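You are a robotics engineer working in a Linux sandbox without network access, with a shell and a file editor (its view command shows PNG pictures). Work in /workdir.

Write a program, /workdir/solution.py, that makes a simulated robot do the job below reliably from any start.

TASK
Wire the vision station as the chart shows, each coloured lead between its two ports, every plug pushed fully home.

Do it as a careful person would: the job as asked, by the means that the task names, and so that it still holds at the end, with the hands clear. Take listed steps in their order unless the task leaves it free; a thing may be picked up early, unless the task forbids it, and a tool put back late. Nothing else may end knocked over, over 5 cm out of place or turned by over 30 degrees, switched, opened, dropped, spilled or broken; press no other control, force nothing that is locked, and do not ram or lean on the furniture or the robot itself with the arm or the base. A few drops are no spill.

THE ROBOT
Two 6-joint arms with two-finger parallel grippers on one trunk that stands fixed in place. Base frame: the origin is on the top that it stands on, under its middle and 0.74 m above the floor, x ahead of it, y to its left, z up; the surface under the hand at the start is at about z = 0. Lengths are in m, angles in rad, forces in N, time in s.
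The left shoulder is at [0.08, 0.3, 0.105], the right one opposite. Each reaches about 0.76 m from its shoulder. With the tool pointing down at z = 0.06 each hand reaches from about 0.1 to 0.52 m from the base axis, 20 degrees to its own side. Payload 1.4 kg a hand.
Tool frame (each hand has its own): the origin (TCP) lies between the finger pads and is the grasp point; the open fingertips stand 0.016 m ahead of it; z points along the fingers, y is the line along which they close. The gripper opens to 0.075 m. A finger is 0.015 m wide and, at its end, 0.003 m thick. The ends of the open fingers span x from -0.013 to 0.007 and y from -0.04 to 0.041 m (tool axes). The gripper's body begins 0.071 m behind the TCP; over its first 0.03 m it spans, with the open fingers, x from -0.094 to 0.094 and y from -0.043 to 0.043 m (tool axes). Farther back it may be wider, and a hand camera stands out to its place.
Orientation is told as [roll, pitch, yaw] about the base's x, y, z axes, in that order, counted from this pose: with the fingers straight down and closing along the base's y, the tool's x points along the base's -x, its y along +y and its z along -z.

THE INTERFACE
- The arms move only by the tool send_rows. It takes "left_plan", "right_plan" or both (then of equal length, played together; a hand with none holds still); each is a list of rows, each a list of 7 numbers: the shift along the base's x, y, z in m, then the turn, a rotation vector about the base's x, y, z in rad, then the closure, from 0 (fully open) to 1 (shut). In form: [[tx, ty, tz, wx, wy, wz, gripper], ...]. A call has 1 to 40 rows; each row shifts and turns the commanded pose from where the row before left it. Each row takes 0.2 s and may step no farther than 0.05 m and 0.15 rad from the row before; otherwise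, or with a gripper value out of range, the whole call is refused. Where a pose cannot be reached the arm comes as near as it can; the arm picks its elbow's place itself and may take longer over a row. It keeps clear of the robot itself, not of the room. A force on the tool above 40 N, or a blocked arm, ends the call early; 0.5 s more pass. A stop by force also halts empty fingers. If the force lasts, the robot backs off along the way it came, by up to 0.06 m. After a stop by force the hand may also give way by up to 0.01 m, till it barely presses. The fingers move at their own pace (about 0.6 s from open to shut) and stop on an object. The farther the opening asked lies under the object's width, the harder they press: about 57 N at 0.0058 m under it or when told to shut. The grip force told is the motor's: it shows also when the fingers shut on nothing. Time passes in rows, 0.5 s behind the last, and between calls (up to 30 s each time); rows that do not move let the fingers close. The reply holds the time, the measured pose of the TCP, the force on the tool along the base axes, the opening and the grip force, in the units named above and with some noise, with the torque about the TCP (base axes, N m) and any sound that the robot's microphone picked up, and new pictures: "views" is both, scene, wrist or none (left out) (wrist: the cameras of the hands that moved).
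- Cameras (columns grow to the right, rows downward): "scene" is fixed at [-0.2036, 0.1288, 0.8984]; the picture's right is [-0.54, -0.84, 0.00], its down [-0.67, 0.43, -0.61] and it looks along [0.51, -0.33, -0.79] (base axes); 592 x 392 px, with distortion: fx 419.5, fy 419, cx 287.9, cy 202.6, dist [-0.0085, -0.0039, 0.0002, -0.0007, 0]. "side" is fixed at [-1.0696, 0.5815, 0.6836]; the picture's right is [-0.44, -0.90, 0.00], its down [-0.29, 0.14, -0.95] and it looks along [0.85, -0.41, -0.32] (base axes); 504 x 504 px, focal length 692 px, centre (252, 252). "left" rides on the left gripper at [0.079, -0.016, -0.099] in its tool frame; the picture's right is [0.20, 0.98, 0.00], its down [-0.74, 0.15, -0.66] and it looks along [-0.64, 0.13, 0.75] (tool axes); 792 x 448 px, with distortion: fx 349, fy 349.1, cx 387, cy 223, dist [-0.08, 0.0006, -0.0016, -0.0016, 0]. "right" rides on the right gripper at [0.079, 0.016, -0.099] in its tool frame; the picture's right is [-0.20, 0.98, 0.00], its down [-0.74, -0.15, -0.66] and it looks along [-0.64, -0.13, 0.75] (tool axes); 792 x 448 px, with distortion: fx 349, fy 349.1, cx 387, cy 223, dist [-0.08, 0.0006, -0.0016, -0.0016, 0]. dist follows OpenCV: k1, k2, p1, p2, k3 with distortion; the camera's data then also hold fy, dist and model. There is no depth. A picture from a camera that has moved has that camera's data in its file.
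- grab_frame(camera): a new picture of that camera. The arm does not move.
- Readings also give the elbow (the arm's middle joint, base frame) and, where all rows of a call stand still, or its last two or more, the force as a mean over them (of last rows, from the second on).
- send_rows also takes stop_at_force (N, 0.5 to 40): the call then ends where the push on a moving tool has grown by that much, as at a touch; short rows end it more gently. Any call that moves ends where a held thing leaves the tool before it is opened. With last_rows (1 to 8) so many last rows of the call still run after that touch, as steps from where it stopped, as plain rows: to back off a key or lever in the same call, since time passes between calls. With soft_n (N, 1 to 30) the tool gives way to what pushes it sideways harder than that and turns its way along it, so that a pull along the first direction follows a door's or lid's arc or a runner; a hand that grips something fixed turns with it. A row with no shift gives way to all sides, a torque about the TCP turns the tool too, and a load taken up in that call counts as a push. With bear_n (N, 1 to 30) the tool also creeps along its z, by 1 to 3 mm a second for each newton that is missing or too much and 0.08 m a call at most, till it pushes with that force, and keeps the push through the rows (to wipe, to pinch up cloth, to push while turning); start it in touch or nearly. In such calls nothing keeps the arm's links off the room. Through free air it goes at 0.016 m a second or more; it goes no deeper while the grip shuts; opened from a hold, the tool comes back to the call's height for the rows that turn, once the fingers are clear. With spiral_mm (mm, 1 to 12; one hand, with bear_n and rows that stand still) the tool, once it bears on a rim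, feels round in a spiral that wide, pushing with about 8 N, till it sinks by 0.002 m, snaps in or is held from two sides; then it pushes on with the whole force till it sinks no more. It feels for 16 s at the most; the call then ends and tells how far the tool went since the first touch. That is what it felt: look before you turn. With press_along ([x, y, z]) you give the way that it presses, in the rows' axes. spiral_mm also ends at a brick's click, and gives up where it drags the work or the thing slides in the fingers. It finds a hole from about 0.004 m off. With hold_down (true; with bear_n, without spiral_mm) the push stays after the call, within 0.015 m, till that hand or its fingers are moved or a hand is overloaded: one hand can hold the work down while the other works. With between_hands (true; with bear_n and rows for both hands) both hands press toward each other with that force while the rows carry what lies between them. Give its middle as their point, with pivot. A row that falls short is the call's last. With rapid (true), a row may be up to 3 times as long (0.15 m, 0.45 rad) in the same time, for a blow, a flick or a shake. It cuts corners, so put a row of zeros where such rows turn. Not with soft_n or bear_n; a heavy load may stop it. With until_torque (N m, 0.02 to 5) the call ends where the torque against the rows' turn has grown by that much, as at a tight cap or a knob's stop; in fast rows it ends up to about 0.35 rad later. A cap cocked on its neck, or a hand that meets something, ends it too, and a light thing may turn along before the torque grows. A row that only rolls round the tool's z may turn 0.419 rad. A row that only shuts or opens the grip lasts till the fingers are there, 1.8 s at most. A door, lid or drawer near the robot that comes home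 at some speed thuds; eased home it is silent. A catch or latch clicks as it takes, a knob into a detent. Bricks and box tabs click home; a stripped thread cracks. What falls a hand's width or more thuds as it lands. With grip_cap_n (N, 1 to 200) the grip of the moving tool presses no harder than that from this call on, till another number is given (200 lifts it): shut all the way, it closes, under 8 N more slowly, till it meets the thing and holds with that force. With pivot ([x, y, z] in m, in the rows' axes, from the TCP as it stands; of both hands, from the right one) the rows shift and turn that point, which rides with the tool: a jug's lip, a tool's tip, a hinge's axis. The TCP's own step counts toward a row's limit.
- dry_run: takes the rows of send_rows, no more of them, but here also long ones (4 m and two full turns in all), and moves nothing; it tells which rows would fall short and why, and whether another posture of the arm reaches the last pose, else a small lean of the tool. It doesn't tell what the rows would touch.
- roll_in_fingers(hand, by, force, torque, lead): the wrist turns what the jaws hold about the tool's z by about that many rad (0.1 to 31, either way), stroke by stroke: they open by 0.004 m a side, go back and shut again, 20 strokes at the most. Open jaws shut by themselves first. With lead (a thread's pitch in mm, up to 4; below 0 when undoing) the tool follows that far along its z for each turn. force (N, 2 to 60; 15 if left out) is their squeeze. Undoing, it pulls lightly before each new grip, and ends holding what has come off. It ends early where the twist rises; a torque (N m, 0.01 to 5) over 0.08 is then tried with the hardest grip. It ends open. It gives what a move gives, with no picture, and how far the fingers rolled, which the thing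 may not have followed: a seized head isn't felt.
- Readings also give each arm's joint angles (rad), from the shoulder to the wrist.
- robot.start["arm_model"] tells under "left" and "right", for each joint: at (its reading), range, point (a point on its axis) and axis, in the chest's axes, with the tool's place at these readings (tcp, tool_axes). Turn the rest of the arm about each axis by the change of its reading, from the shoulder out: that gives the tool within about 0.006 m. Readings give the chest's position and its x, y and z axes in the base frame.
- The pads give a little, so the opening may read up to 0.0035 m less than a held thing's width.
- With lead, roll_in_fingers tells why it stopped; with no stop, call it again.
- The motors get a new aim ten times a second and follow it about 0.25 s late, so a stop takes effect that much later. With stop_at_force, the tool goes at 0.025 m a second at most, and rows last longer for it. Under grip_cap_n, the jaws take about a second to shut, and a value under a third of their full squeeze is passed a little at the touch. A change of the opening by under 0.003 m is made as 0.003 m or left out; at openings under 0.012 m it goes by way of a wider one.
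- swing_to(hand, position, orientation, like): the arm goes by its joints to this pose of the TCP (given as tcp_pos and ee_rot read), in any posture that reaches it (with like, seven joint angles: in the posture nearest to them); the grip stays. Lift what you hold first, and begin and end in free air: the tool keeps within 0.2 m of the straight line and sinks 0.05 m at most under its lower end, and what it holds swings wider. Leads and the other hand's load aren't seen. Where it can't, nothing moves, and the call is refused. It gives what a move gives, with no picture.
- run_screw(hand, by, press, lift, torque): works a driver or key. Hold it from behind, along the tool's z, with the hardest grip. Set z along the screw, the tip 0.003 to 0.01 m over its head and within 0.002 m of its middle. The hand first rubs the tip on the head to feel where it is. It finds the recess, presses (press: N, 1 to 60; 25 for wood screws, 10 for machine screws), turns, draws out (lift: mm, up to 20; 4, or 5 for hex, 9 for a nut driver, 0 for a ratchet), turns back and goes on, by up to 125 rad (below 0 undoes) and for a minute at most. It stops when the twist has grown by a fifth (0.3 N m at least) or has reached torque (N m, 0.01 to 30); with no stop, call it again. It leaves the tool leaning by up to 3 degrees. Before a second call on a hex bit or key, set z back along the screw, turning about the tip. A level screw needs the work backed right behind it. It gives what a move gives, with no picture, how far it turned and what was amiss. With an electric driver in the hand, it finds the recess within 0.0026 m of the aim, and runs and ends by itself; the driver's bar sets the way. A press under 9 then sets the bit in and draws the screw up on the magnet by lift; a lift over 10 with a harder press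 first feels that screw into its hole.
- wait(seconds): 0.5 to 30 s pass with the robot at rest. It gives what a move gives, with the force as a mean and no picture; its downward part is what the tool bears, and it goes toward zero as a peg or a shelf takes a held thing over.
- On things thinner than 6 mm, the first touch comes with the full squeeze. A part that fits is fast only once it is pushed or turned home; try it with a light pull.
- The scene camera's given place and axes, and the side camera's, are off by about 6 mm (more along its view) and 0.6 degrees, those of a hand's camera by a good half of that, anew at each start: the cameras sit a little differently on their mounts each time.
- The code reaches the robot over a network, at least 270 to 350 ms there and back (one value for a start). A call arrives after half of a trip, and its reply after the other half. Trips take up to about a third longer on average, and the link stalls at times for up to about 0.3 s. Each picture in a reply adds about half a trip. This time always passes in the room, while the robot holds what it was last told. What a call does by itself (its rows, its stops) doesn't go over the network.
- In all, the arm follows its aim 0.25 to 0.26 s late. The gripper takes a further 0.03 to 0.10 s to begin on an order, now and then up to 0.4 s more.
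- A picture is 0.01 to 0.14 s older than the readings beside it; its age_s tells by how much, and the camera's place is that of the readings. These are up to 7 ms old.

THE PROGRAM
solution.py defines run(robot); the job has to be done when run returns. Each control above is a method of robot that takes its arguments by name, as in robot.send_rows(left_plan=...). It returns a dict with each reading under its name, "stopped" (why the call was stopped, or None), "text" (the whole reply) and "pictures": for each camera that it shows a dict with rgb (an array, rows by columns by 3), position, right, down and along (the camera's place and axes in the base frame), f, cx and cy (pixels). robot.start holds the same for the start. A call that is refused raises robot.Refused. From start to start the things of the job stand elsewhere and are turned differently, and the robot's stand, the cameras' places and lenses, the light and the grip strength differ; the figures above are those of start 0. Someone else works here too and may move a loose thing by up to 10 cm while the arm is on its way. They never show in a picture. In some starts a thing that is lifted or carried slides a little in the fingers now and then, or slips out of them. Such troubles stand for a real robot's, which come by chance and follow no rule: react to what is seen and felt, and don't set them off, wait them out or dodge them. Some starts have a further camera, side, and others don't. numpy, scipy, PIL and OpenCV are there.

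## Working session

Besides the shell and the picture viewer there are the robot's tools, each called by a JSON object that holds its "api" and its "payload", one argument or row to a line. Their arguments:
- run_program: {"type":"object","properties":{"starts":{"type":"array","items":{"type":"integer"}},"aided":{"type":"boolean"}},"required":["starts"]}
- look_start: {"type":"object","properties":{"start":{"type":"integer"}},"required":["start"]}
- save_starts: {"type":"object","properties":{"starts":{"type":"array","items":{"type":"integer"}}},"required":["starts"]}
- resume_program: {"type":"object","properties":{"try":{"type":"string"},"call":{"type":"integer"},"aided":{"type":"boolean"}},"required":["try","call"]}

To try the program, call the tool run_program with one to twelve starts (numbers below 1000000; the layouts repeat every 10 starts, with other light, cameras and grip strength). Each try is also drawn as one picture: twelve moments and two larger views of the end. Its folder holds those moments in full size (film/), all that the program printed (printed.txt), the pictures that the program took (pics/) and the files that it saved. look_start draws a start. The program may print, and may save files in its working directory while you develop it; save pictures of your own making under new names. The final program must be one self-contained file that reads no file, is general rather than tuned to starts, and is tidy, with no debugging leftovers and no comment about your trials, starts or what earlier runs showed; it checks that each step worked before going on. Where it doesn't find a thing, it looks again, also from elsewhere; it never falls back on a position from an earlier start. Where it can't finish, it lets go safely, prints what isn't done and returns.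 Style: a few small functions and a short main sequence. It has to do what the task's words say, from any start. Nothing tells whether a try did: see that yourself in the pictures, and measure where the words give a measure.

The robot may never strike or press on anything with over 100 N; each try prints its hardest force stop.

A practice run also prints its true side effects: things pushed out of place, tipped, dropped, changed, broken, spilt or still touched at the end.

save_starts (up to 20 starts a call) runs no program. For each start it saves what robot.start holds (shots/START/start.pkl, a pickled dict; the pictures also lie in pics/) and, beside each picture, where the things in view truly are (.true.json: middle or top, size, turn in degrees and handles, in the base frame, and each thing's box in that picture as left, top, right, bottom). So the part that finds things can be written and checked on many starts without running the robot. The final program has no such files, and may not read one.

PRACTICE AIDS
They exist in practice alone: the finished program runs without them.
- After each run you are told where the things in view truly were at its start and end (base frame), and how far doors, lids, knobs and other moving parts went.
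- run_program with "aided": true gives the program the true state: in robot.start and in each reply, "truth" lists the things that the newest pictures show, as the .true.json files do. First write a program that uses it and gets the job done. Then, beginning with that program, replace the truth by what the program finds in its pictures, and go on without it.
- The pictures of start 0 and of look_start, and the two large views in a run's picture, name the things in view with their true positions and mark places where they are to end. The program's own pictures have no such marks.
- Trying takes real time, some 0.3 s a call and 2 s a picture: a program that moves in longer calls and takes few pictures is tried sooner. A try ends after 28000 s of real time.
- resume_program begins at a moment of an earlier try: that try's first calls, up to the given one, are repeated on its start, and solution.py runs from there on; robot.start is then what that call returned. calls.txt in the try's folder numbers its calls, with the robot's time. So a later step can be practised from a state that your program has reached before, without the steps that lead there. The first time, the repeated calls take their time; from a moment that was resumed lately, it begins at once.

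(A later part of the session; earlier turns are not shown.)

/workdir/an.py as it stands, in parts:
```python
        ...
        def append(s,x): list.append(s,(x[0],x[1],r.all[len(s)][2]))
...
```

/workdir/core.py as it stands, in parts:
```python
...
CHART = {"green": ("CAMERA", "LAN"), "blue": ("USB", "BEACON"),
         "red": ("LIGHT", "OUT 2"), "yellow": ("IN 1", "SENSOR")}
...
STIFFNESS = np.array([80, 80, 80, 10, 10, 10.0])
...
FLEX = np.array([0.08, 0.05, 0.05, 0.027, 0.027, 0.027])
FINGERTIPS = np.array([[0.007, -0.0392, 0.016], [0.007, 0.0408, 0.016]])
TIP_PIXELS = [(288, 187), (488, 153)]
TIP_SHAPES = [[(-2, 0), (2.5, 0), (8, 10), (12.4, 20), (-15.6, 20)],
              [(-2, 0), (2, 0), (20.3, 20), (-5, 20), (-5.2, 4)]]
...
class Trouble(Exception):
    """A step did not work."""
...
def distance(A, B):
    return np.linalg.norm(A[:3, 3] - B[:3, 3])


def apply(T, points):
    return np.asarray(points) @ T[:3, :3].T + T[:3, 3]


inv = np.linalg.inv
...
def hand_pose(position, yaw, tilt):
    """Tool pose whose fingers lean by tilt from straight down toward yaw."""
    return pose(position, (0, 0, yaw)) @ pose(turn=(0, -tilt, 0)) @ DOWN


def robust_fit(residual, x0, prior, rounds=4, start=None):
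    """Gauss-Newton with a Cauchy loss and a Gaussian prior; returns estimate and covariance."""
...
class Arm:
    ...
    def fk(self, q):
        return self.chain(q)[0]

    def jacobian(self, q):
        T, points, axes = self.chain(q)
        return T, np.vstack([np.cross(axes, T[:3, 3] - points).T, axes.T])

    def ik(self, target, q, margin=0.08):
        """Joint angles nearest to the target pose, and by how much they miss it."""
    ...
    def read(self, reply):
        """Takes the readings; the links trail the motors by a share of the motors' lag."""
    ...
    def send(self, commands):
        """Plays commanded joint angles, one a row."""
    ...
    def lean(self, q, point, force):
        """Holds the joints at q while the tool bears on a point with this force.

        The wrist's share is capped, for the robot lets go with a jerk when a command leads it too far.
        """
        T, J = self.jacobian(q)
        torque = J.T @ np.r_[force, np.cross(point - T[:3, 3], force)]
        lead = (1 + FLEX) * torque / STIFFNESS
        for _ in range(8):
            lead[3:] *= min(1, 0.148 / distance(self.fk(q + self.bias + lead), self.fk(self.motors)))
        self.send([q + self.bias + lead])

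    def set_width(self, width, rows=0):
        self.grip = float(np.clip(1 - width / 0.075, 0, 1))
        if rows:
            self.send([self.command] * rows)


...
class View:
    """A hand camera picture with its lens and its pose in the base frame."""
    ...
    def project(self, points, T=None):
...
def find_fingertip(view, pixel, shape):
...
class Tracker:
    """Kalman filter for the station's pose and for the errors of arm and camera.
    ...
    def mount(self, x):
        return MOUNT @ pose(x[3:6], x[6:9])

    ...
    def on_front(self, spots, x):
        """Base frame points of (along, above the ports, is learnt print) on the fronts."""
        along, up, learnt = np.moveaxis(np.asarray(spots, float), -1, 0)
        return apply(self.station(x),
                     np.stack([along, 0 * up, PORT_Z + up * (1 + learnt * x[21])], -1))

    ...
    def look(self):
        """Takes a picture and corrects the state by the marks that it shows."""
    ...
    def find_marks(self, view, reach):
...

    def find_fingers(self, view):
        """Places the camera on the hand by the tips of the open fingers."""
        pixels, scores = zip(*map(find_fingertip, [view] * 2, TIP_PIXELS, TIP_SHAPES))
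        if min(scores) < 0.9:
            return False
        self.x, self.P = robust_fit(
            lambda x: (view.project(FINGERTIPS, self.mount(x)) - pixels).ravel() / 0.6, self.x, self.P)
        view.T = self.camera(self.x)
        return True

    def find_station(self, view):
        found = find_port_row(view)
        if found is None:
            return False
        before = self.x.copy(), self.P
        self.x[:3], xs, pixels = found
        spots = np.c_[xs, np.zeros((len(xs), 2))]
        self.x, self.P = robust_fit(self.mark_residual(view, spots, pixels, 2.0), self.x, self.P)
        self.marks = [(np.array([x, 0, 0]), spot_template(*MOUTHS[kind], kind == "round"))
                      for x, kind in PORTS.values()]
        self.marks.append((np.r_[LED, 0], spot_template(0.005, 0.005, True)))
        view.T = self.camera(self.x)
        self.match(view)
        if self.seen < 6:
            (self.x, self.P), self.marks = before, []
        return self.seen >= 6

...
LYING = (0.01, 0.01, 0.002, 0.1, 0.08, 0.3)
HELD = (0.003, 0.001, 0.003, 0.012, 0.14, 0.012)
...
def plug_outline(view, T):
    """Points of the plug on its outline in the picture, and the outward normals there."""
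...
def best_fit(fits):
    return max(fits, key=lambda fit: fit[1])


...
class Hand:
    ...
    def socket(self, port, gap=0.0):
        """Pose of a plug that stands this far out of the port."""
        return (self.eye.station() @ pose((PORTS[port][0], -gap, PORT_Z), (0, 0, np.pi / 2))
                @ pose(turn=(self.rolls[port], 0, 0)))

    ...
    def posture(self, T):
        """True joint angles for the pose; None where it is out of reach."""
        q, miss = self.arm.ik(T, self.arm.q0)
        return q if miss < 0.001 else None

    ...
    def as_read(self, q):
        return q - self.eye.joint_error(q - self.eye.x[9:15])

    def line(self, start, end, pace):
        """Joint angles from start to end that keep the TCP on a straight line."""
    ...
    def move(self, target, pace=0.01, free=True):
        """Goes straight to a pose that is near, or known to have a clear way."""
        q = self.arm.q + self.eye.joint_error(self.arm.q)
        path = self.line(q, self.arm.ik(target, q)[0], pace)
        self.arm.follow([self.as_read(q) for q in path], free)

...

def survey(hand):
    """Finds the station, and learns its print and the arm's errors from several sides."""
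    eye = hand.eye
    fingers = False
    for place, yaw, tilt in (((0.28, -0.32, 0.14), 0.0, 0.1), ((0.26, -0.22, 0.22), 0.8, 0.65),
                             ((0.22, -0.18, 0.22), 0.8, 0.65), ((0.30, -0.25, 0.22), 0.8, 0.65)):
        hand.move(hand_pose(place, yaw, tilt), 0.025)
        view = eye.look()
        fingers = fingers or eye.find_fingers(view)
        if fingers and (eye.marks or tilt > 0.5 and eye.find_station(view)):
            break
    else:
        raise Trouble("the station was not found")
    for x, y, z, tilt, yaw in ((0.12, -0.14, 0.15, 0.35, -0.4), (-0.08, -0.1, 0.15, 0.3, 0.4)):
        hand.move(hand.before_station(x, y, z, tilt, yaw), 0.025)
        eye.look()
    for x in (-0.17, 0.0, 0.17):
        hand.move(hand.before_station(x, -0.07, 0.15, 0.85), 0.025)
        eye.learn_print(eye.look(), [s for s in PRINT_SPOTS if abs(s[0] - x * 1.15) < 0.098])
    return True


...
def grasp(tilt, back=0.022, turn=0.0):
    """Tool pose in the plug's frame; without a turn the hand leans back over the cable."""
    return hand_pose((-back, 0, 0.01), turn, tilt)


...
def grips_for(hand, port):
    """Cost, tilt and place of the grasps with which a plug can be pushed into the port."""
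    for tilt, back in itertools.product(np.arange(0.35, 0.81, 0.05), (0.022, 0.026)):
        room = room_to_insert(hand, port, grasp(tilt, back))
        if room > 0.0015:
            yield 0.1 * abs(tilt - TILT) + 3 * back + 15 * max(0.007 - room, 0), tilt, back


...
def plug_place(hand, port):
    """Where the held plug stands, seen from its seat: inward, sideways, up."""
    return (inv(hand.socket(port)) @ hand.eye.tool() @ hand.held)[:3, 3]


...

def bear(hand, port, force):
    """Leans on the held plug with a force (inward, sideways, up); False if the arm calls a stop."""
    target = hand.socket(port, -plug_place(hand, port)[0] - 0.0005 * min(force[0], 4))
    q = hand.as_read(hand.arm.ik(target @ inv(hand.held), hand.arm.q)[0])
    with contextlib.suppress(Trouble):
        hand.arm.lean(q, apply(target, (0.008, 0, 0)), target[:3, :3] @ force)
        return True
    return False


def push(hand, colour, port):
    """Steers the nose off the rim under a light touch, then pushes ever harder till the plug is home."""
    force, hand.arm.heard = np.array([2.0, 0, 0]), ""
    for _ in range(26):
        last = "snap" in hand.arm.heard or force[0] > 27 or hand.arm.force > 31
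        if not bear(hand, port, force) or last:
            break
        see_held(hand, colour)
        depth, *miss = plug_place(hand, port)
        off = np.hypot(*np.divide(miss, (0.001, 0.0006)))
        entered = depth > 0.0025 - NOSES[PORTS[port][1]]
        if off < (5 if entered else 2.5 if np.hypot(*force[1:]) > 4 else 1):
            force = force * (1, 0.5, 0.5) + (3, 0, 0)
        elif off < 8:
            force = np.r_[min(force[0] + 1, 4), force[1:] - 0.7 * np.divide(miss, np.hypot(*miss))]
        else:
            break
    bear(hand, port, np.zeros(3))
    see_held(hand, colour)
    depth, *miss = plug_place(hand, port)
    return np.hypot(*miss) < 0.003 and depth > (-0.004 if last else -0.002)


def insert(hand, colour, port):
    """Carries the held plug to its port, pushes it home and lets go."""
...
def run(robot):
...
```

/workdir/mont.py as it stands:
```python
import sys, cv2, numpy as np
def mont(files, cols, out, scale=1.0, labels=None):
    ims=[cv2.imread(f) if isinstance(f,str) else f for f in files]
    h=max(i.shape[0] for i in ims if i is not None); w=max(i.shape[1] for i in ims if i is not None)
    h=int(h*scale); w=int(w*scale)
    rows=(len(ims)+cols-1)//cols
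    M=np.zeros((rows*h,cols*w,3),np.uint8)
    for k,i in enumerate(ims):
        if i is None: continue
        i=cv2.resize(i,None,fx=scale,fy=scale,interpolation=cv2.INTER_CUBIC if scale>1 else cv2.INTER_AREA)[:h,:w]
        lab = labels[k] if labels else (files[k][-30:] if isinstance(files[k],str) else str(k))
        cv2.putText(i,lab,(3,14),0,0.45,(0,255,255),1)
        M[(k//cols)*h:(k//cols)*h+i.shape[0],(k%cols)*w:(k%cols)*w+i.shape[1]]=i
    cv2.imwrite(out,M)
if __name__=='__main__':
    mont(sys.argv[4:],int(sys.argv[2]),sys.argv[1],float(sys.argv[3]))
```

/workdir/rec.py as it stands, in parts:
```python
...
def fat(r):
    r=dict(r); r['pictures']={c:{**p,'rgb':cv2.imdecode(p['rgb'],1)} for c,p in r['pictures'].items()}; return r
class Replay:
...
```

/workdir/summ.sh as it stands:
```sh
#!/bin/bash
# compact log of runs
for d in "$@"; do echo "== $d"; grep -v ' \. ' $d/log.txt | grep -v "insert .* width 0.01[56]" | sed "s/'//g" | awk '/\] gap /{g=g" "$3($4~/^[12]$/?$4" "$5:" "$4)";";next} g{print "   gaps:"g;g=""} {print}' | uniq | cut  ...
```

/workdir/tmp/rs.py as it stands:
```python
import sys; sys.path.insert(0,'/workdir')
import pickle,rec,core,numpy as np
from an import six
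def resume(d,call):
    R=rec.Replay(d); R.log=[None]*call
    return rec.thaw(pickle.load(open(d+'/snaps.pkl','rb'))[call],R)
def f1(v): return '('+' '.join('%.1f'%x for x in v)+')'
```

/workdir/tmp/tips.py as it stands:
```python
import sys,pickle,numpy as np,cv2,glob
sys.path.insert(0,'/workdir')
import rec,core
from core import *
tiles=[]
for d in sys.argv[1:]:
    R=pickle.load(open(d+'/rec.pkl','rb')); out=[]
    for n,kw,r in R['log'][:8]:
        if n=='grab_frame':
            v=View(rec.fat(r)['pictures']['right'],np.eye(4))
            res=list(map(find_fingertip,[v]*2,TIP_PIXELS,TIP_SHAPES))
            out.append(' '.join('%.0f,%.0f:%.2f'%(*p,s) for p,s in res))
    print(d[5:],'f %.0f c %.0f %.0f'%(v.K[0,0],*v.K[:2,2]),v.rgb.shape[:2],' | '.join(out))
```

```bash
cd /workdir && grep '!!' runs/034_start26/log.txt | cut -c1-230; cat > tmp/cap.py <<'E'
import sys; sys.path.insert(0,'/workdir/tmp')
from rs import *
from core import *
for d in ('runs/031_start26','runs/031_start21'):
    S=pickle.load(open(d+'/snaps.pkl','rb')); h=resume(d,max(S)); arm=h.arm; h.seated=set()
    for c in CHART:
      for port in CHART[c]:
        _,tilt,back=min(grips_for(h,port))
        T=h.socket(port)@grasp(tilt,back); q=h.posture(T); T,J=arm.jacobian(q)
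        out=[]
        for down in (0,0.1,0.2,0.3):
            for f in np.arange(10,45,0.5):
                force=h.socket(port)[:3,:3]@np.array([f,0,-down*f]); point=apply(h.socket(port),(0.008,0,0))
                lead=(1+FLEX)*(J.T@np.r_[force,np.cross(point-T[:3,3],force)])/STIFFNESS
                if distance(arm.fk(q+lead),arm.fk(q+lead*FLEX/(1+FLEX)))>0.155: break
            out.append('%.1f'%f)
        print(d[-2:],port,'tilt %.2f'%tilt,out,np.round(lead,2))
E
python3 tmp/cap.py
```

```text
[24] !! LAN 17:  d0.128 F-19,-0 | 20:  d0.148 F-25,-1 | 23:  d0.148 F-18,-6 | 26:  d0.148 F-22,-2 | 29:  d0.148 F-14,-9 | 32:  d0.148 F-17,-10 depth 1.1
[36] !! LAN 17:  d0.128 F-20,-2 | 20:  d0.148 F-22,-3 | 23:  d0.148 F-19,-2 | 26:  d0.148 F-19,-3 | 29:  d0.148 F-13,-12 depth 1.3
[47] !! gap -0.0006421083076266673
[71] !! CAMERA 17:  d0.118 F-22,0 | 20:  d0.138 F-25,2 | 23:  d0.148 F-25,3 | 26:  d0.148 F-24,0 | 29:  d0.148 F-24,0 | 32:  d0.148 F-20,-6 depth -0.2
[83] !! CAMERA 17:  d0.118 F-17,-0 | 20:  d0.137 F-22,-0 | 23:  d0.148 F-23,-1 | 26:  d0.148 F-22,-2 | 29:  d0.148 F-21,-4 depth 0.4
[94] !! gap -0.0003221494659538711
[118] !! USB 17:  d0.130 F-19,-1 | 20:  d0.147 F-23,-0 | 23:  d0.148 F-18,-0 | 26:  d0.148 F-17,-6 | 29:  d0.148 F-14,-10 | 32:  d0.148 F-11,-13 depth 0.7
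[130] !! USB 17:  d0.130 F-19,-3 | 20:  d0.147 F-21,-4 | 23:  d0.148 F-17,-5 | 26:  d0.148 F-19,-7 | 29:  d0.148 F-13,-10 depth 1.8
[141] !! gap -0.00035500171221701055
[165] !! OUT 2 17:  d0.128 F-20,-2 | 20:  d0.147 F-21,-1 | 23:  d0.148 F-19,-1 | 26:  d0.148 F-18,-4 | 29:  d0.148 F-13,-11 | 32:  d0.148 F-10,-12 depth -0.2
[177] !! OUT 2 17:  d0.127 F-18,-1 | 20:  d0.147 F-22,-0 | 23:  d0.148 F-20,-1 | 26:  d0.148 F-16,-5 | 29:  d0.148 F-13,-9 depth 0.0
[188] !! gap -0.0005461723627956568
[212] !! LIGHT 17:  d0.121 F-19,0 | 20:  d0.141 F-22,-0 | 23:  d0.148 F-23,-1 | 26:  d0.148 F-23,-2 | 29:  d0.148 F-21,-7 | 32:  d0.148 F-16,-8 depth -0.6
[224] !! LIGHT 17:  d0.121 F-20,-1 | 20:  d0.141 F-22,-0 | 23:  d0.148 F-22,-3 | 26:  d0.148 F-24,-2 | 29:  d0.148 F-22,-2 depth -0.5
[235] !! gap -0.0005199863771908805
[259] !! IN 1 17:  d0.123 F-20,-0 | 20:  d0.144 F-23,-3 | 23:  d0.148 F-19,-4 | 26:  d0.148 F-17,-7 | 29:  d0.148 F-17,-9 | 32:  d0.148 F-17,-13 depth 0.3
[271] !! IN 1 17:  d0.123 F-17,0 | 20:  d0.144 F-23,0 | 23:  d0.148 F-21,-1 | 26:  d0.148 F-19,-4 | 29:  d0.148 F-17,-7 depth 0.5
[282] !! gap -0.0005558611990916784
26 CAMERA tilt 0.65 ['22.0', '24.5', '27.0', '30.5'] [-0.05  0.02 -0.08 -0.54  0.14  0.  ]
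26 LAN tilt 0.65 ['20.5', '22.5', '25.0', '28.0'] [ 0.01  0.02 -0.08 -0.53 -0.02  0.  ]
26 USB tilt 0.65 ['21.0', '23.0', '25.5', '28.5'] [ 0.02  0.02 -0.08 -0.54 -0.06  0.  ]
26 BEACON tilt 0.75 ['25.5', '28.5', '32.5', '37.5'] [ 0.1   0.03 -0.08 -0.53 -0.23  0.  ]
26 LIGHT tilt 0.65 ['22.0', '24.5', '27.0', '30.5'] [-0.07  0.03 -0.07 -0.5   0.23  0.  ]
26 OUT 2 tilt 0.65 ['20.5', '22.5', '25.0', '28.0'] [-0.01  0.02 -0.08 -0.53  0.02  0.  ]
26 IN 1 tilt 0.65 ['21.5', '23.5', '26.0', '29.5'] [ 0.03  0.02 -0.08 -0.54 -0.1   0.  ]
26 SENSOR tilt 0.65 ['26.0', '28.5', '32.0', '36.0'] [ 0.13  0.04 -0.06 -0.51 -0.31  0.  ]
21 CAMERA tilt 0.65 ['20.5', '23.0', '25.0', '28.0'] [-0.01  0.02 -0.08 -0.53  0.05 -0.  ]
21 LAN tilt 0.65 ['22.0', '24.0', '26.5', '30.0'] [ 0.04  0.02 -0.08 -0.54 -0.13 -0.  ]
21 USB tilt 0.65 ['23.0', '25.0', '28.0', '31.5'] [ 0.06  0.02 -0.08 -0.54 -0.17 -0.  ]
21 BEACON tilt 0.75 ['28.5', '31.5', '36.0', '41.0'] [ 0.16  0.05 -0.06 -0.49 -0.34 -0.  ]
21 LIGHT tilt 0.65 ['22.0', '24.5', '27.0', '30.5'] [-0.05  0.02 -0.08 -0.54  0.14 -0.  ]
21 OUT 2 tilt 0.65 ['21.0', '23.0', '26.0', '29.0'] [ 0.03  0.02 -0.08 -0.54 -0.08 -0.  ]
21 IN 1 tilt 0.65 ['23.5', '26.0', '29.0', '33.0'] [ 0.08  0.03 -0.07 -0.54 -0.21 -0.  ]
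21 SENSOR tilt 0.65 ['27.0', '29.5', '32.0', '35.5'] [ 0.17  0.05 -0.03 -0.43 -0.37 -0.  ]
```

```bash
cd /workdir && python3 - <<'E'
s=open('core.py').read()
old=s[s.index('        """Holds the joints at q while the tool bears'):s.index('    def set_width')]
new='''        """Holds the joints at q while the tool bears on a point with this force.

        The lead is capped, for the robot lets go with a jerk when a command leads it too far.
        """
        T, J = self.jacobian(q)
        lead = (1 + FLEX) * (J.T @ np.r_[force, np.cross(point - T[:3, 3], force)]) / STIFFNESS
        lead /= max(1, distance(self.fk(q + self.bias + lead), self.fk(self.motors)) / 0.152)
        self.send([q + self.bias + lead])

'''
s=s.replace(old,new)
old=s[s.index('def bear(hand'):s.index('def push(hand')]
new='''def bear(hand, port, force):
    """Leans on the held plug with a force (inward, sideways, up); False if the arm calls a stop.

    A hard push is led a little downward, which spares the soft wrist.
    """
    force = force - (0, 0, max(force[0] - 21, 0))
    target = hand.socket(port, -plug_place(hand, port)[0] - 0.0005 * min(force[0], 4))
    q = hand.as_read(hand.arm.ik(target @ inv(hand.held), hand.arm.q)[0])
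    with contextlib.suppress(Trouble):
        hand.arm.lean(q, apply(target, (0.008, 0, 0)), target[:3, :3] @ force)
        return True
    return False


'''
s=s.replace(old,new)
open('core.py','w').write(s)
E
python3 tmp/tips.py runs/031_*; cat tmp/pics.py; ls shots shots/24 shots/24/pics
```

```text
031_start21 f 349 c 387 223 (448, 792) 293,181:0.99 493,146:0.99 | 293,182:0.95 493,147:0.83 | 293,181:0.97 463,132:0.73 | 293,182:0.89 487,142:0.62
031_start22 f 349 c 387 223 (448, 792) 298,201:0.99 490,170:0.97 | 298,202:0.89 491,173:0.79 | 298,201:0.97 492,173:0.72 | 298,201:0.90 483,163:0.59
031_start23 f 349 c 387 223 (448, 792) 275,182:0.99 485,145:0.99 | 268,194:0.53 484,145:0.79 | 275,182:0.98 461,128:0.69 | 275,182:0.87 485,146:0.54
031_start24 f 349 c 387 223 (448, 792) 302,189:0.87 496,154:0.99 | 290,209:0.68 497,156:0.94 | 301,190:0.83 497,156:0.97 | 289,212:0.69 497,155:0.98
031_start25 f 349 c 387 223 (448, 792) 305,190:0.99 502,156:0.99 | 305,189:0.90 502,155:0.99 | 305,190:0.92 471,137:0.74 | 305,190:0.82 492,155:0.61
031_start26 f 349 c 387 223 (448, 792) 283,185:0.99 480,152:0.98 | 283,185:0.88 481,152:0.97 | 283,185:0.94 465,138:0.68 | 283,184:0.85 479,152:0.63
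031_start27 f 349 c 387 223 (448, 792) 293,195:1.00 486,162:0.98 | 293,195:0.87 486,163:0.96 | 293,196:0.86 462,143:0.74 | 293,196:0.93 478,156:0.60
031_start28 f 349 c 387 223 (448, 792) 290,191:1.00 486,159:0.98 | 289,195:0.71 486,160:0.87 | 290,191:0.98 462,132:0.74 | 290,191:0.89 495,173:0.56
031_start29 f 349 c 387 223 (448, 792) 291,189:0.86 479,157:0.97 | 291,189:0.82 480,158:0.98 | 291,191:0.88 486,169:0.71 | 291,190:0.74 480,158:0.97
031_start36 f 349 c 387 223 (448, 792) 292,200:0.99 477,169:0.97 | 291,202:0.85 476,168:0.93 | 292,201:0.94 488,153:0.00 | 291,200:0.83 468,161:0.75
import sys,pickle,cv2,numpy as np
sys.path.insert(0,'/workdir')
from mont import mont
d=sys.argv[1]; cols=int(sys.argv[2]); sc=float(sys.argv[3]); calls=list(map(int,sys.argv[4:]))
L=pickle.load(open(d+'/rec.pkl','rb'))['log']
ims=[];labs=[]
for c in calls:
    k=c-1
    while k<len(L)-1 and not L[k][2]['pictures']: k+=1
    p=list(L[k][2]['pictures'].values())[0]
    ims.append(np.ascontiguousarray(cv2.imdecode(p['rgb'],1)[::-1,::-1,::-1])); labs.append(str(k+1))
mont(ims,cols,'/workdir/tmp/m.png',sc,labs)
shots:
0
1
10
1030
1031
1032
1033
1034
1035
1036
1037
1038
1039
1040
1041
1042
1043
1044
1045
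1046
1047
11
12
13
14
15
16
17
18
19
2
24
29
3
4
5
6
7
8
9

shots/24:
pics
start.pkl

shots/24/pics:
000_left.json
000_left.png
000_left.true.json
000_right.json
000_right.png
000_right.true.json
000_scene.json
000_scene.png
000_scene.true.json
000_side.json
000_side.png
000_side.true.json
```

```bash
cd /workdir && cat mont.py; cat > tmp/tip2.py <<'E'
import sys,pickle,numpy as np,cv2,glob
sys.path.insert(0,'/workdir')
import rec,core
from core import *
from mont import mont
ims=[];labs=[]
for d in sorted(glob.glob('shots/*'),key=lambda s:int(s[6:])):
    S=pickle.load(open(d+'/start.pkl','rb'))
    v=View(S['pictures']['right'],np.eye(4))
    res=list(map(find_fingertip,[v]*2,TIP_PIXELS,TIP_SHAPES))
    t=[]
    for (x,y),(p,s) in zip(TIP_PIXELS,res):
        c=cv2.resize(v.rgb[y-30:y+50,x-35:x+35,::-1].astype(np.uint8),None,fx=1.5,fy=1.5)
        cv2.circle(c,tuple(((p-(x-35,y-30)+.5)*1.5).astype(int)),1,(0,0,255),-1)
        t.append(c)
    ims.append(np.hstack(t)); labs.append('%s %.2f %.2f'%(d[6:],res[0][1],res[1][1]))
mont(ims,8,'tmp/m.png',1,labs)
E
python3 tmp/tip2.py
```

```text
import sys, cv2, numpy as np
def mont(files, cols, out, scale=1.0, labels=None):
    ims=[cv2.imread(f) if isinstance(f,str) else f for f in files]
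    h=max(i.shape[0] for i in ims if i is not None); w=max(i.shape[1] for i in ims if i is not None)
    h=int(h*scale); w=int(w*scale)
    rows=(len(ims)+cols-1)//cols
    M=np.zeros((rows*h,cols*w,3),np.uint8)
    for k,i in enumerate(ims):
        if i is None: continue
        i=cv2.resize(i,None,fx=scale,fy=scale,interpolation=cv2.INTER_CUBIC if scale>1 else cv2.INTER_AREA)[:h,:w]
        lab = labels[k] if labels else (files[k][-30:] if isinstance(files[k],str) else str(k))
        cv2.putText(i,lab,(3,14),0,0.45,(0,255,255),1)
        M[(k//cols)*h:(k//cols)*h+i.shape[0],(k%cols)*w:(k%cols)*w+i.shape[1]]=i
    cv2.imwrite(out,M)
if __name__=='__main__':
    mont(sys.argv[4:],int(sys.argv[2]),sys.argv[1],float(sys.argv[3]))
```

View /workdir/tmp/m.png

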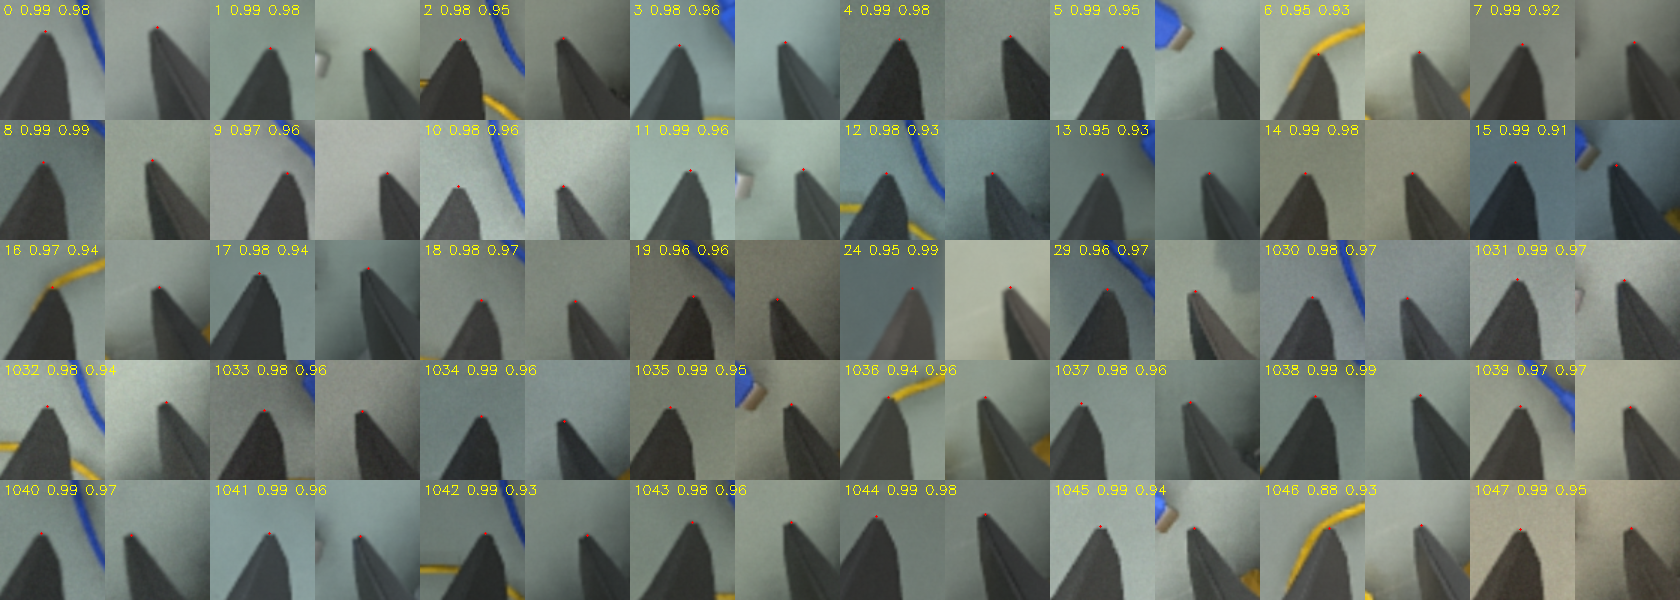

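```bash
cd /workdir && python3 - <<'E'
s=open('core.py').read()
old=s[s.index('    def find_fingers(self, view):'):s.index('    def find_station(self, view):')]
new='''    def place_camera(self, view, tips):
        """Places the camera on the hand by the pixels of the open fingers' tips."""
        self.x, self.P = robust_fit(
            lambda x: (view.project(FINGERTIPS, self.mount(x)) - tips).ravel() / 0.6, self.x, self.P)

'''
s=s.replace(old,new)
old=s[s.index('def survey(hand):'):s.index('    for x, y, z, tilt, yaw in ((0.12, -0.14')]
new='''def find_fingers(hand):
    """Looks at the open fingers against the bench, turning them in the light till both stand out."""
    views = [View(hand.arm.robot.start["pictures"]["right"], None)]
    for yaw in (0, 0.7, -0.7, 1.4):
        hand.move(hand_pose((0.28, -0.32, 0.14), yaw, 0.1), 0.025)
        views.append(hand.eye.look())
        tips, scores = zip(*(best_fit(find_fingertip(view, pixel, shape) for view in views)
                             for pixel, shape in zip(TIP_PIXELS, TIP_SHAPES)))
        if min(scores) > 0.94:
            break
    if min(scores) < 0.8:
        raise Trouble("the fingertips cannot be made out")
    hand.eye.place_camera(views[-1], tips)


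def survey(hand):
    """Finds the station, and learns its print and the arm's errors from several sides."""
    eye = hand.eye
    find_fingers(hand)
    for x, y, yaw in ((0.26, -0.22, 0.8), (0.22, -0.18, 0.8), (0.3, -0.25, 0.8),
                      (0.24, -0.2, 0.4), (0.28, -0.24, 1.2)):
        hand.move(hand_pose((x, y, 0.22), yaw, 0.65), 0.025)
        if eye.find_station(eye.look()):
            break
    else:
        raise Trouble("the station was not found")
'''
s=s.replace(old,new)
open('core.py','w').write(s)
E
python3 tmp/pics.py runs/031_start24 2 1 2 4 6 8; cp tmp/m.png tmp/m1.png; python3 tmp/pics.py runs/031_start29 2 1 2 4 6 8
```

```text
(no output)
```

View /workdir/tmp/m1.png

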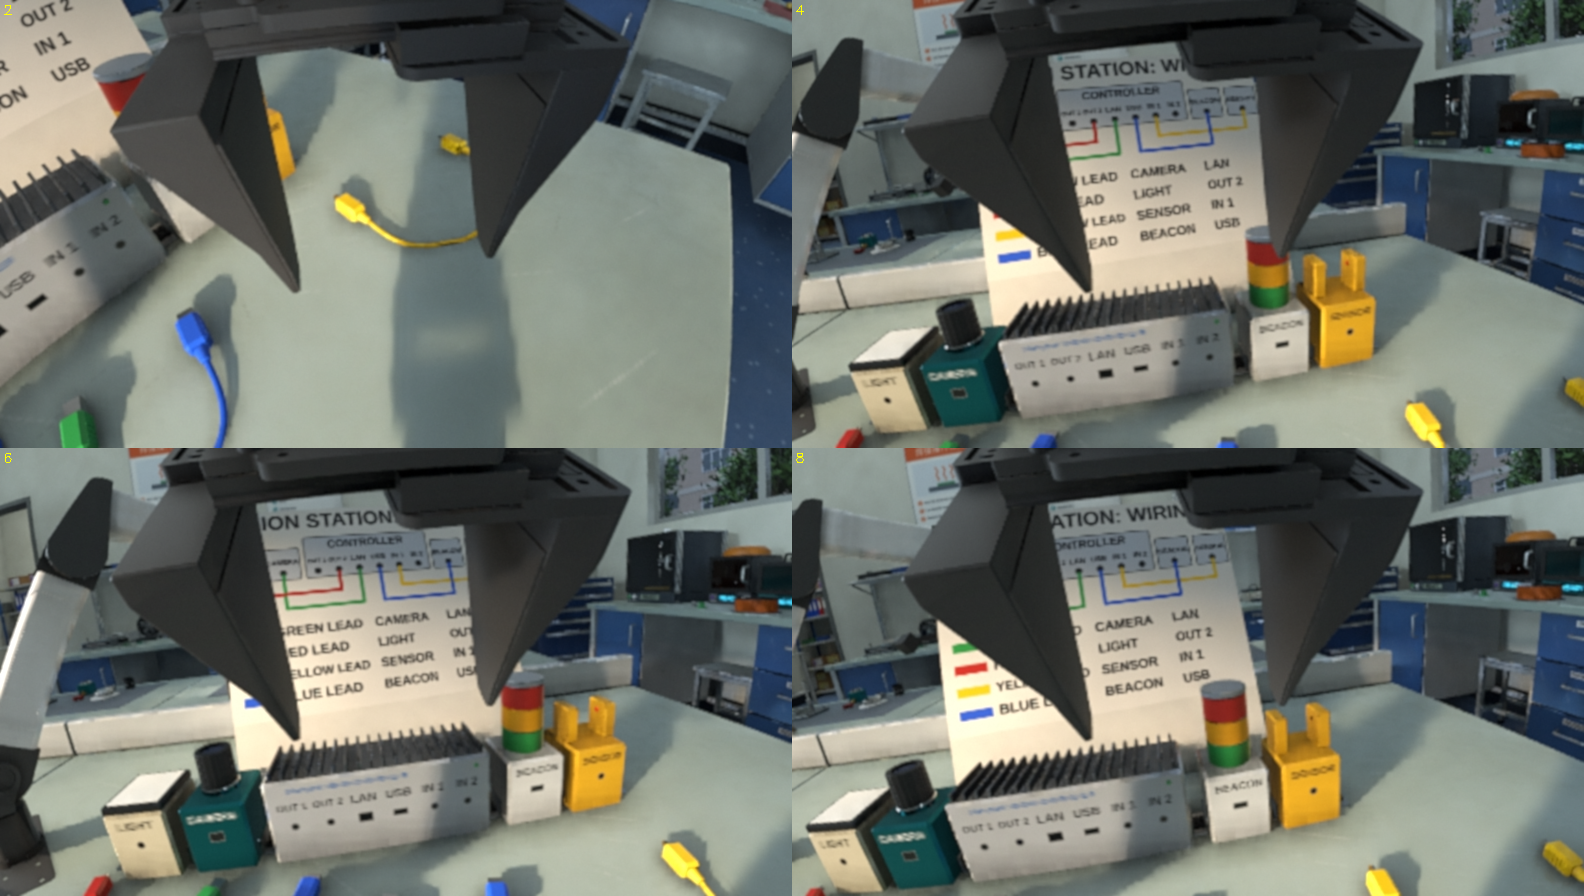

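View /workdir/tmp/m.png

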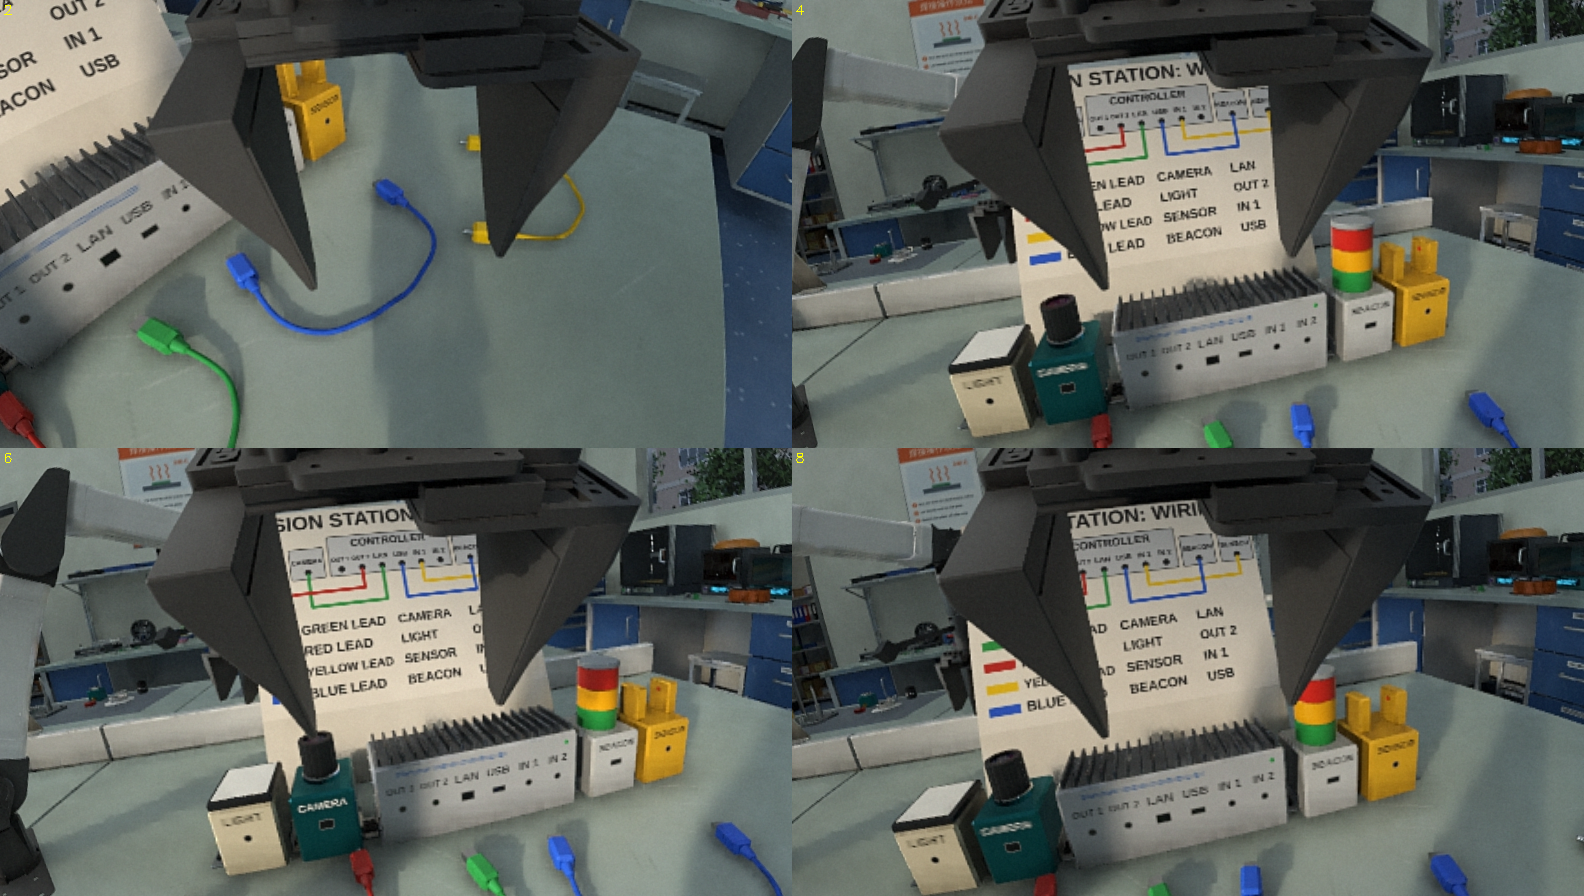

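```bash
cd /workdir && cat > tmp/drift.py <<'E'
import sys; sys.path.insert(0,'/workdir/tmp')
from rs import *
from core import *
for d in sys.argv[1:]:
    S=pickle.load(open(d+'/snaps.pkl','rb')); ks=sorted(S)
    print(d)
    for k in ks[::max(1,len(ks)//(8 if len(sys.argv)<4 else 2))]:
        h=pickle.loads(S[k]); x=h.eye.x; sd=np.sqrt(np.diag(h.eye.P))
        print('%4d'%k,'st',f1(x[:2]*1e3),'%.1f'%np.degrees(x[2]),'mount',f1(x[3:6]*1e3),f1(np.degrees(x[6:9])),'q',f1(np.degrees(x[9:15])),'scale %.3f+-%.3f'%(x[21],sd[21]),len(h.eye.marks))
E
python3 tmp/drift.py runs/031_start36; python3 tmp/drift.py runs/031_start2[1235678]; bash summ.sh runs/031_start36 | head -70
```

```text
runs/031_start36
  14 st (348.5 -58.3) -44.8 mount (1.5 -4.1 -10.7) (0.1 0.1 -0.2) q (0.0 0.4 -0.9 -1.9 0.3 1.1) scale -0.004+-0.005 40
 113 st (349.5 -58.5) -45.0 mount (1.2 -3.1 -10.4) (0.5 0.2 -0.1) q (-0.0 0.4 -0.9 -2.1 0.5 1.4) scale 0.002+-0.001 40
 279 st (350.7 -58.4) -45.0 mount (0.8 -2.7 -9.9) (0.6 0.3 -0.1) q (-0.0 0.4 -0.8 -2.3 0.7 1.5) scale 0.001+-0.000 40
 490 st (350.7 -58.1) -44.9 mount (0.9 -2.9 -9.8) (0.6 0.2 -0.1) q (-0.0 0.5 -0.8 -2.3 0.7 1.3) scale 0.000+-0.000 40
 695 st (351.0 -57.9) -44.9 mount (1.1 -3.0 -9.4) (0.5 0.2 -0.0) q (-0.0 0.5 -0.8 -2.2 0.7 1.2) scale 0.000+-0.000 40
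 814 st (351.0 -57.8) -44.9 mount (1.2 -3.0 -9.2) (0.5 0.1 0.0) q (-0.0 0.5 -0.8 -2.1 0.7 1.1) scale 0.000+-0.000 40
 912 st (351.1 -57.8) -44.9 mount (1.3 -3.0 -8.9) (0.4 0.1 0.0) q (-0.0 0.5 -0.9 -2.1 0.6 1.1) scale 0.000+-0.000 40
1039 st (351.2 -57.8) -44.9 mount (1.3 -3.0 -8.7) (0.4 0.1 0.1) q (-0.0 0.5 -0.9 -2.0 0.7 1.1) scale 0.000+-0.000 40
1140 st (351.1 -57.7) -44.9 mount (1.3 -3.1 -8.6) (0.4 0.1 0.1) q (0.0 0.5 -0.9 -2.0 0.7 1.0) scale 0.000+-0.000 40
runs/031_start21
  14 st (399.8 -132.0) -45.1 mount (-1.5 2.4 -0.4) (-0.2 -0.1 -0.0) q (-0.0 -0.3 0.7 1.5 0.3 -1.7) scale -0.004+-0.006 40
 332 st (401.5 -131.9) -45.2 mount (-2.2 3.5 0.6) (0.3 0.1 0.1) q (-0.0 -0.1 0.5 1.2 0.5 -1.4) scale 0.001+-0.000 40
 645 st (401.6 -131.4) -45.2 mount (-1.8 3.2 1.2) (0.2 -0.1 0.1) q (-0.0 -0.1 0.4 1.4 0.6 -1.7) scale 0.000+-0.000 40
runs/031_start22
  14 st (425.4 -128.2) -45.1 mount (-1.7 -5.3 -5.8) (-0.0 -0.3 -0.3) q (0.1 -0.1 -0.6 -3.4 0.8 5.2) scale -0.003+-0.005 40
 351 st (427.5 -127.7) -45.3 mount (-1.7 -4.2 -5.1) (0.4 -0.2 -0.3) q (0.1 0.2 -0.6 -4.0 1.1 5.6) scale 0.000+-0.000 40
runs/031_start23
  14 st (385.2 -128.0) -44.4 mount (3.1 1.5 6.8) (-0.0 0.1 -0.1) q (-0.0 -0.1 1.2 4.3 -0.9 0.1) scale -0.004+-0.006 40
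 307 st (386.0 -126.6) -44.4 mount (3.6 1.9 8.0) (0.3 -0.1 -0.2) q (-0.0 0.2 1.0 4.2 -0.9 0.1) scale 0.001+-0.000 40
runs/031_start25
  14 st (334.5 -57.5) -44.4 mount (-5.7 -1.1 -3.0) (-0.2 -0.2 0.1) q (-0.0 -0.0 0.4 -0.0 -0.8 -1.3) scale -0.003+-0.006 40
 358 st (334.8 -57.1) -44.5 mount (-5.9 -1.0 -2.7) (-0.2 -0.1 0.1) q (0.0 0.2 0.3 -0.1 -0.6 -1.2) scale -0.000+-0.000 40
runs/031_start26
  14 st (348.5 -59.0) -44.5 mount (2.6 0.4 -2.0) (-0.4 0.0 -0.3) q (0.0 -0.0 -0.3 -2.3 0.3 0.7) scale -0.006+-0.006 40
 384 st (350.1 -59.0) -44.9 mount (2.1 1.4 -1.1) (0.1 0.2 -0.3) q (-0.0 0.3 -0.5 -2.5 0.8 1.0) scale -0.003+-0.000 40
 743 st (350.5 -58.5) -44.9 mount (2.4 1.0 -0.3) (-0.1 0.1 -0.3) q (-0.0 0.3 -0.6 -2.2 0.7 0.9) scale -0.004+-0.000 40
runs/031_start27
  14 st (425.1 -128.1) -45.2 mount (-0.3 -2.6 -5.1) (-0.0 -0.1 -0.1) q (0.1 -0.2 -0.5 -3.5 0.4 3.0) scale -0.002+-0.005 40
 286 st (427.0 -127.0) -45.3 mount (-0.4 -1.1 -4.4) (0.6 -0.0 -0.1) q (0.1 -0.1 -0.1 -4.5 0.5 3.3) scale -0.000+-0.000 40
runs/031_start28
  14 st (390.5 -134.0) -45.4 mount (0.2 -1.3 -3.4) (-0.0 -0.0 -0.4) q (0.0 -0.3 0.9 3.8 0.9 -2.3) scale -0.003+-0.005 40
 304 st (391.2 -133.2) -45.4 mount (0.4 -1.5 -2.5) (0.0 -0.1 -0.4) q (0.0 0.3 0.5 3.9 0.9 -2.4) scale 0.001+-0.000 40
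== runs/031_start36
[14] roll LIGHT 0.25
[20] search green [CAMERA, LAN] (-44 -87 6 y9) (-207 -97 6 y9) 614 others 4 harm [1, 1]
[20]  > bring_plug
[26] search blue [USB, BEACON] (50 -66 6 y3) (-112 -79 6 y6) 632 others 5 harm [0, 0]
[28]  pick (50 -66 6 y3) tilt 0.75 back 22 turn -0.0
[61]   PUSH BEACON True aimed (-7.9 1.5 0.4) end (-2.1 -0.0 0.4) steps 6 light 2 Fmax 13 snap
[69] search green [CAMERA, LAN] (-208 -96 6 y12) (-10 -83 6 y-7) 587 others 4 harm [1, 1]
[69]  > bring_plug
[75] search yellow [IN 1, SENSOR] (267 -25 6 y-2) (430 -31 6 y-4) 742 others 4 harm [0, 0]
[77]  pick (267 -25 6 y-2) tilt 0.65 back 22 turn -0.0
[111]   PUSH IN 1 True aimed (-8.5 -0.5 -0.2) end (-0.7 0.1 0.4) steps 7 light 2 Fmax 18 snap
[119] search blue [USB] (-69 -82 6 y48) 758 others 4 harm [0]
[121]  pick (-69 -82 6 y48) tilt 0.65 back 22 turn -0.0
[155]   PUSH USB True aimed (-9.2 0.0 0.7) end (-2.2 0.1 0.5) steps 7 light 2 Fmax 15 snap
[205] search green [CAMERA, LAN] (-181 -94 6 y39) (41 -33 10 y-3) 2837 others 3 harm [0, 0]
[207]  pick (-181 -94 6 y39) tilt 0.65 back 22 turn -0.0
[241]   PUSH CAMERA True aimed (-9.9 0.9 0.7) end (-0.4 0.7 0.4) steps 7 light 2 Fmax 17 snap
[249] search green [LAN] (51 -38 11 y-25) 838 others 3 harm [0]
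[249]  > bring_plug
[249]  > tow
[252]   onto cable (-6.6 -8.2)
[255]   onto cable (-14.3 -16.8)
[255]   cable grip (-53 -138 13 y84)
[268] search green [LAN] (21 -118 6 y-44) 949 others 3 harm [0]
[270]  pick (21 -118 6 y-44) tilt 0.65 back 22 turn -0.0
[324]   PUSH LAN True aimed (-11.5 0.2 -1.6) end (-1.5 0.3 0.3) steps 16 light 4 Fmax 25 
[332] search red [LIGHT, OUT 2] (-308 -24 6 y12) (-469 -59 6 y14) 661 others 1 harm [0, 0]
[332]   no route (-302 -50 71 y-14)
[334]  pick (-308 -24 6 y12) tilt 0.5 back 26 turn 0.5
[378]   PUSH OUT 2 False aimed (-9.8 1.6 -1.0) end (-2.3 0.2 0.4) steps 12 light 6 Fmax 25 
[402]   PUSH OUT 2 False aimed (-1.8 1.3 0.6) end (-2.4 0.1 0.4) steps 9 light 2 Fmax 23 
[426]   PUSH OUT 2 True aimed (-2.1 0.6 0.5) end (-1.5 0.1 0.3) steps 9 light 2 Fmax 24 
[434] search red [LIGHT] (-253 -81 6 y37) 418 others 1 harm [0]
[436]  pick (-253 -81 6 y37) tilt 0.65 back 22 turn -0.0
[472]   PUSH LIGHT True aimed (-9.6 -1.0 -0.3) end (-2.1 0.5 0.5) steps 8 light 5 Fmax 13 snap
[480] search yellow [SENSOR] (246 -70 8 y-31) 202 others 0 harm [0]
[482]  pick (246 -70 8 y-31) tilt 0.65 back 22 turn -0.0
[521]   PUSH SENSOR True aimed (-9.8 -0.7 -0.5) end (-0.8 0.2 0.4) steps 7 light 3 Fmax 17 snap
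   gaps: LIGHT 1.3;
[532]  > press_again
[565]   PUSH LIGHT False aimed (-2.4 0.4 0.2) end (-3.2 0.6 0.2) steps 11 light 2 Fmax 33 
   gaps: CAMERA 0.5; OUT2 0.6;
[585]  > press_again
[616]   PUSH OUT 2 True aimed (-1.4 0.4 0.3) end (-1.2 0.7 0.6) steps 9 light 2 Fmax 28 
   gaps: LAN 0.8;
[627]  > press_again
[654]   PUSH LAN True aimed (-1.5 -0.1 0.2) end (0.5 -0.2 0.1) steps 8 light 2 Fmax 25 
   gaps: USB 0.7;
[665]  > press_again
[693]   PUSH USB True aimed (-0.3 0.1 0.3) end (-0.6 0.0 0.5) steps 8 light 2 Fmax 25 
   gaps: IN1 0.1; BEACON 0.6;
[719]   no route (276 -55 110 y46)
   gaps: SENSOR -0.4; LIGHT 1.7;
[728]  > press_again
[761]   PUSH LIGHT False aimed (-3.2 0.2 0.1) end (-3.4 0.5 0.1) steps 11 light 2 Fmax 28 
   gaps: CAMERA 0.6; OUT2 0.8;
[781]  > press_again
[812]   PUSH OUT 2 False aimed (-2.0 -0.0 0.1) end (-2.5 0.5 -0.5) steps 9 light 2 Fmax 31 
   gaps: LAN -0.3; USB 0.2; IN1 0.2; BEACON 0.6;
[850]  > press_again
[883]   PUSH BEACON False aimed (-1.5 0.5 0.3) end (-3.6 -0.2 -3.0) steps 11 light 2 Fmax 28 
[891]   no route (276 -55 110 y46)
   gaps: SENSOR -1.0; LIGHT 2.2;
[900]  > press_again
[910] !! press_again red: something is in the way
   gaps: CAMERA 0.8;
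[921]  > press_again
[957]   PUSH CAMERA False aimed (-1.4 0.8 0.2) end (-3.8 1.0 -0.1) steps 11 light 2 Fmax 33 
   gaps: OUT2 1.0; LAN -0.5; USB 0.2; IN1 0.3; BEACON 2.5;
```

```bash
cd /workdir && ls tmp/*.py | tr '\n' ' '; cat > tmp/ov.py <<'E'
"""replay a run with its own core, draw overlays at calls"""
import sys,importlib.util; sys.path.insert(0,'/workdir')
d=sys.argv[1]; calls=list(map(int,sys.argv[2:]))
spec=importlib.util.spec_from_file_location('core',d+'/core_used.py'); core=importlib.util.module_from_spec(spec); sys.modules['core']=core; spec.loader.exec_module(core)
from core import *
import rec,pickle
R=rec.Replay(d); OBS=[]
om=core.Tracker.match
def match(s,view):
    om(s,view)
    if s.marks:
        spots,pix=s.find_marks(view,0.003)
        OBS.append(dict(call=len(R.log),x=s.x.copy(),q=s.q.copy(),T=view.T.copy(),spots=spots,pix=pix,fits=[]))
core.Tracker.match=match
of=core.fit_plug
def fit(view,colours,guess,spread,*a,**k):
    r=of(view,colours,guess,spread,*a,**k)
    if spread is not LYING and OBS: OBS[-1]['fits'].append((r,spread is HELD))
    return r
core.fit_plug=fit
try: core.run(R)
except rec.End as e: print('end',e)
pickle.dump(OBS,open(d+'/obs.pkl','wb')); print(len(OBS))
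E
(time python3 tmp/ov.py runs/031_start36) 2>&1 | tail -6 & (python3 tmp/ov.py runs/031_start23 | tail -2); wait
```

```text
tmp/a1.py tmp/a10.py tmp/a11.py tmp/a12.py tmp/a13.py tmp/a14.py tmp/a15.py tmp/a16.py tmp/a17.py tmp/a18.py tmp/a19.py tmp/a2.py tmp/a20.py tmp/a21.py tmp/a3.py tmp/a4.py tmp/a5.py tmp/a6.py tmp/a7.py tmp/a8.py tmp/a9.py tmp/b1.py tmp/b2.py tmp/b3.py tmp/b4.py tmp/b5.py tmp/blk.py tmp/c1.py tmp/c2.py tmp/calls.py tmp/cap.py tmp/core_017.py tmp/core_018.py tmp/core_020.py tmp/core_021.py tmp/core_022.py tmp/core_030.py tmp/core_v1.py tmp/depth.py tmp/depth2.py tmp/drift.py tmp/exp7_press.py tmp/l1.py tmp/l2.py tmp/lay.py tmp/maps.py tmp/pics.py tmp/rs.py tmp/snap.py tmp/stub.py tmp/tip2.py tmp/tips.py All four leads are plugged in.
168
Not done: the green lead is not home in CAMERA.
419

real	1m17.208s
user	1m14.512s
sys	0m2.302s
```

```bash
cd /workdir && cat > tmp/ov2.py <<'E'
import sys; sys.path.insert(0,'/workdir')
import rec,pickle,core
from core import *
from mont import mont
d=sys.argv[1]; calls=list(map(int,sys.argv[2:]))
OBS=pickle.load(open(d+'/obs.pkl','rb')); L=pickle.load(open(d+'/rec.pkl','rb'))['log']
ims=[];labs=[]
eye=Tracker.__new__(Tracker)
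for c in calls:
    o=next(o for o in OBS if o['call']>=c)
    v=View(rec.fat(L[o['call']-1][2])['pictures']['right'],o['T']); Z=2
    im=cv2.resize(v.rgb[...,::-1].astype(np.uint8),None,fx=Z,fy=Z,interpolation=cv2.INTER_CUBIC)
    P=lambda p:tuple(((np.array(p)+.5)*Z).astype(int))
    pr=v.project(eye.on_front(o['spots'],o['x']))
    for a,b in zip(pr,o['pix']): cv2.circle(im,P(a),2,(0,0,255),-1); cv2.line(im,P(a),P(a+20*(b-a)),(0,0,255))
    if o['fits']:
        T,q=best_fit(f[0] for f in o['fits'])
        for p in v.project(apply(T,plug_outline(v,T)[0])): cv2.circle(im,P(p),0,(255,255,255),-1)
    ims.append(np.ascontiguousarray(im[::-1,::-1][300:,300:1400])); labs.append('%d q%.2f'%(o['call'],q))
mont(ims,1,'tmp/m.png',1,labs)
E
python3 tmp/ov2.py runs/031_start36 472 530
```

```text
(no output)
```

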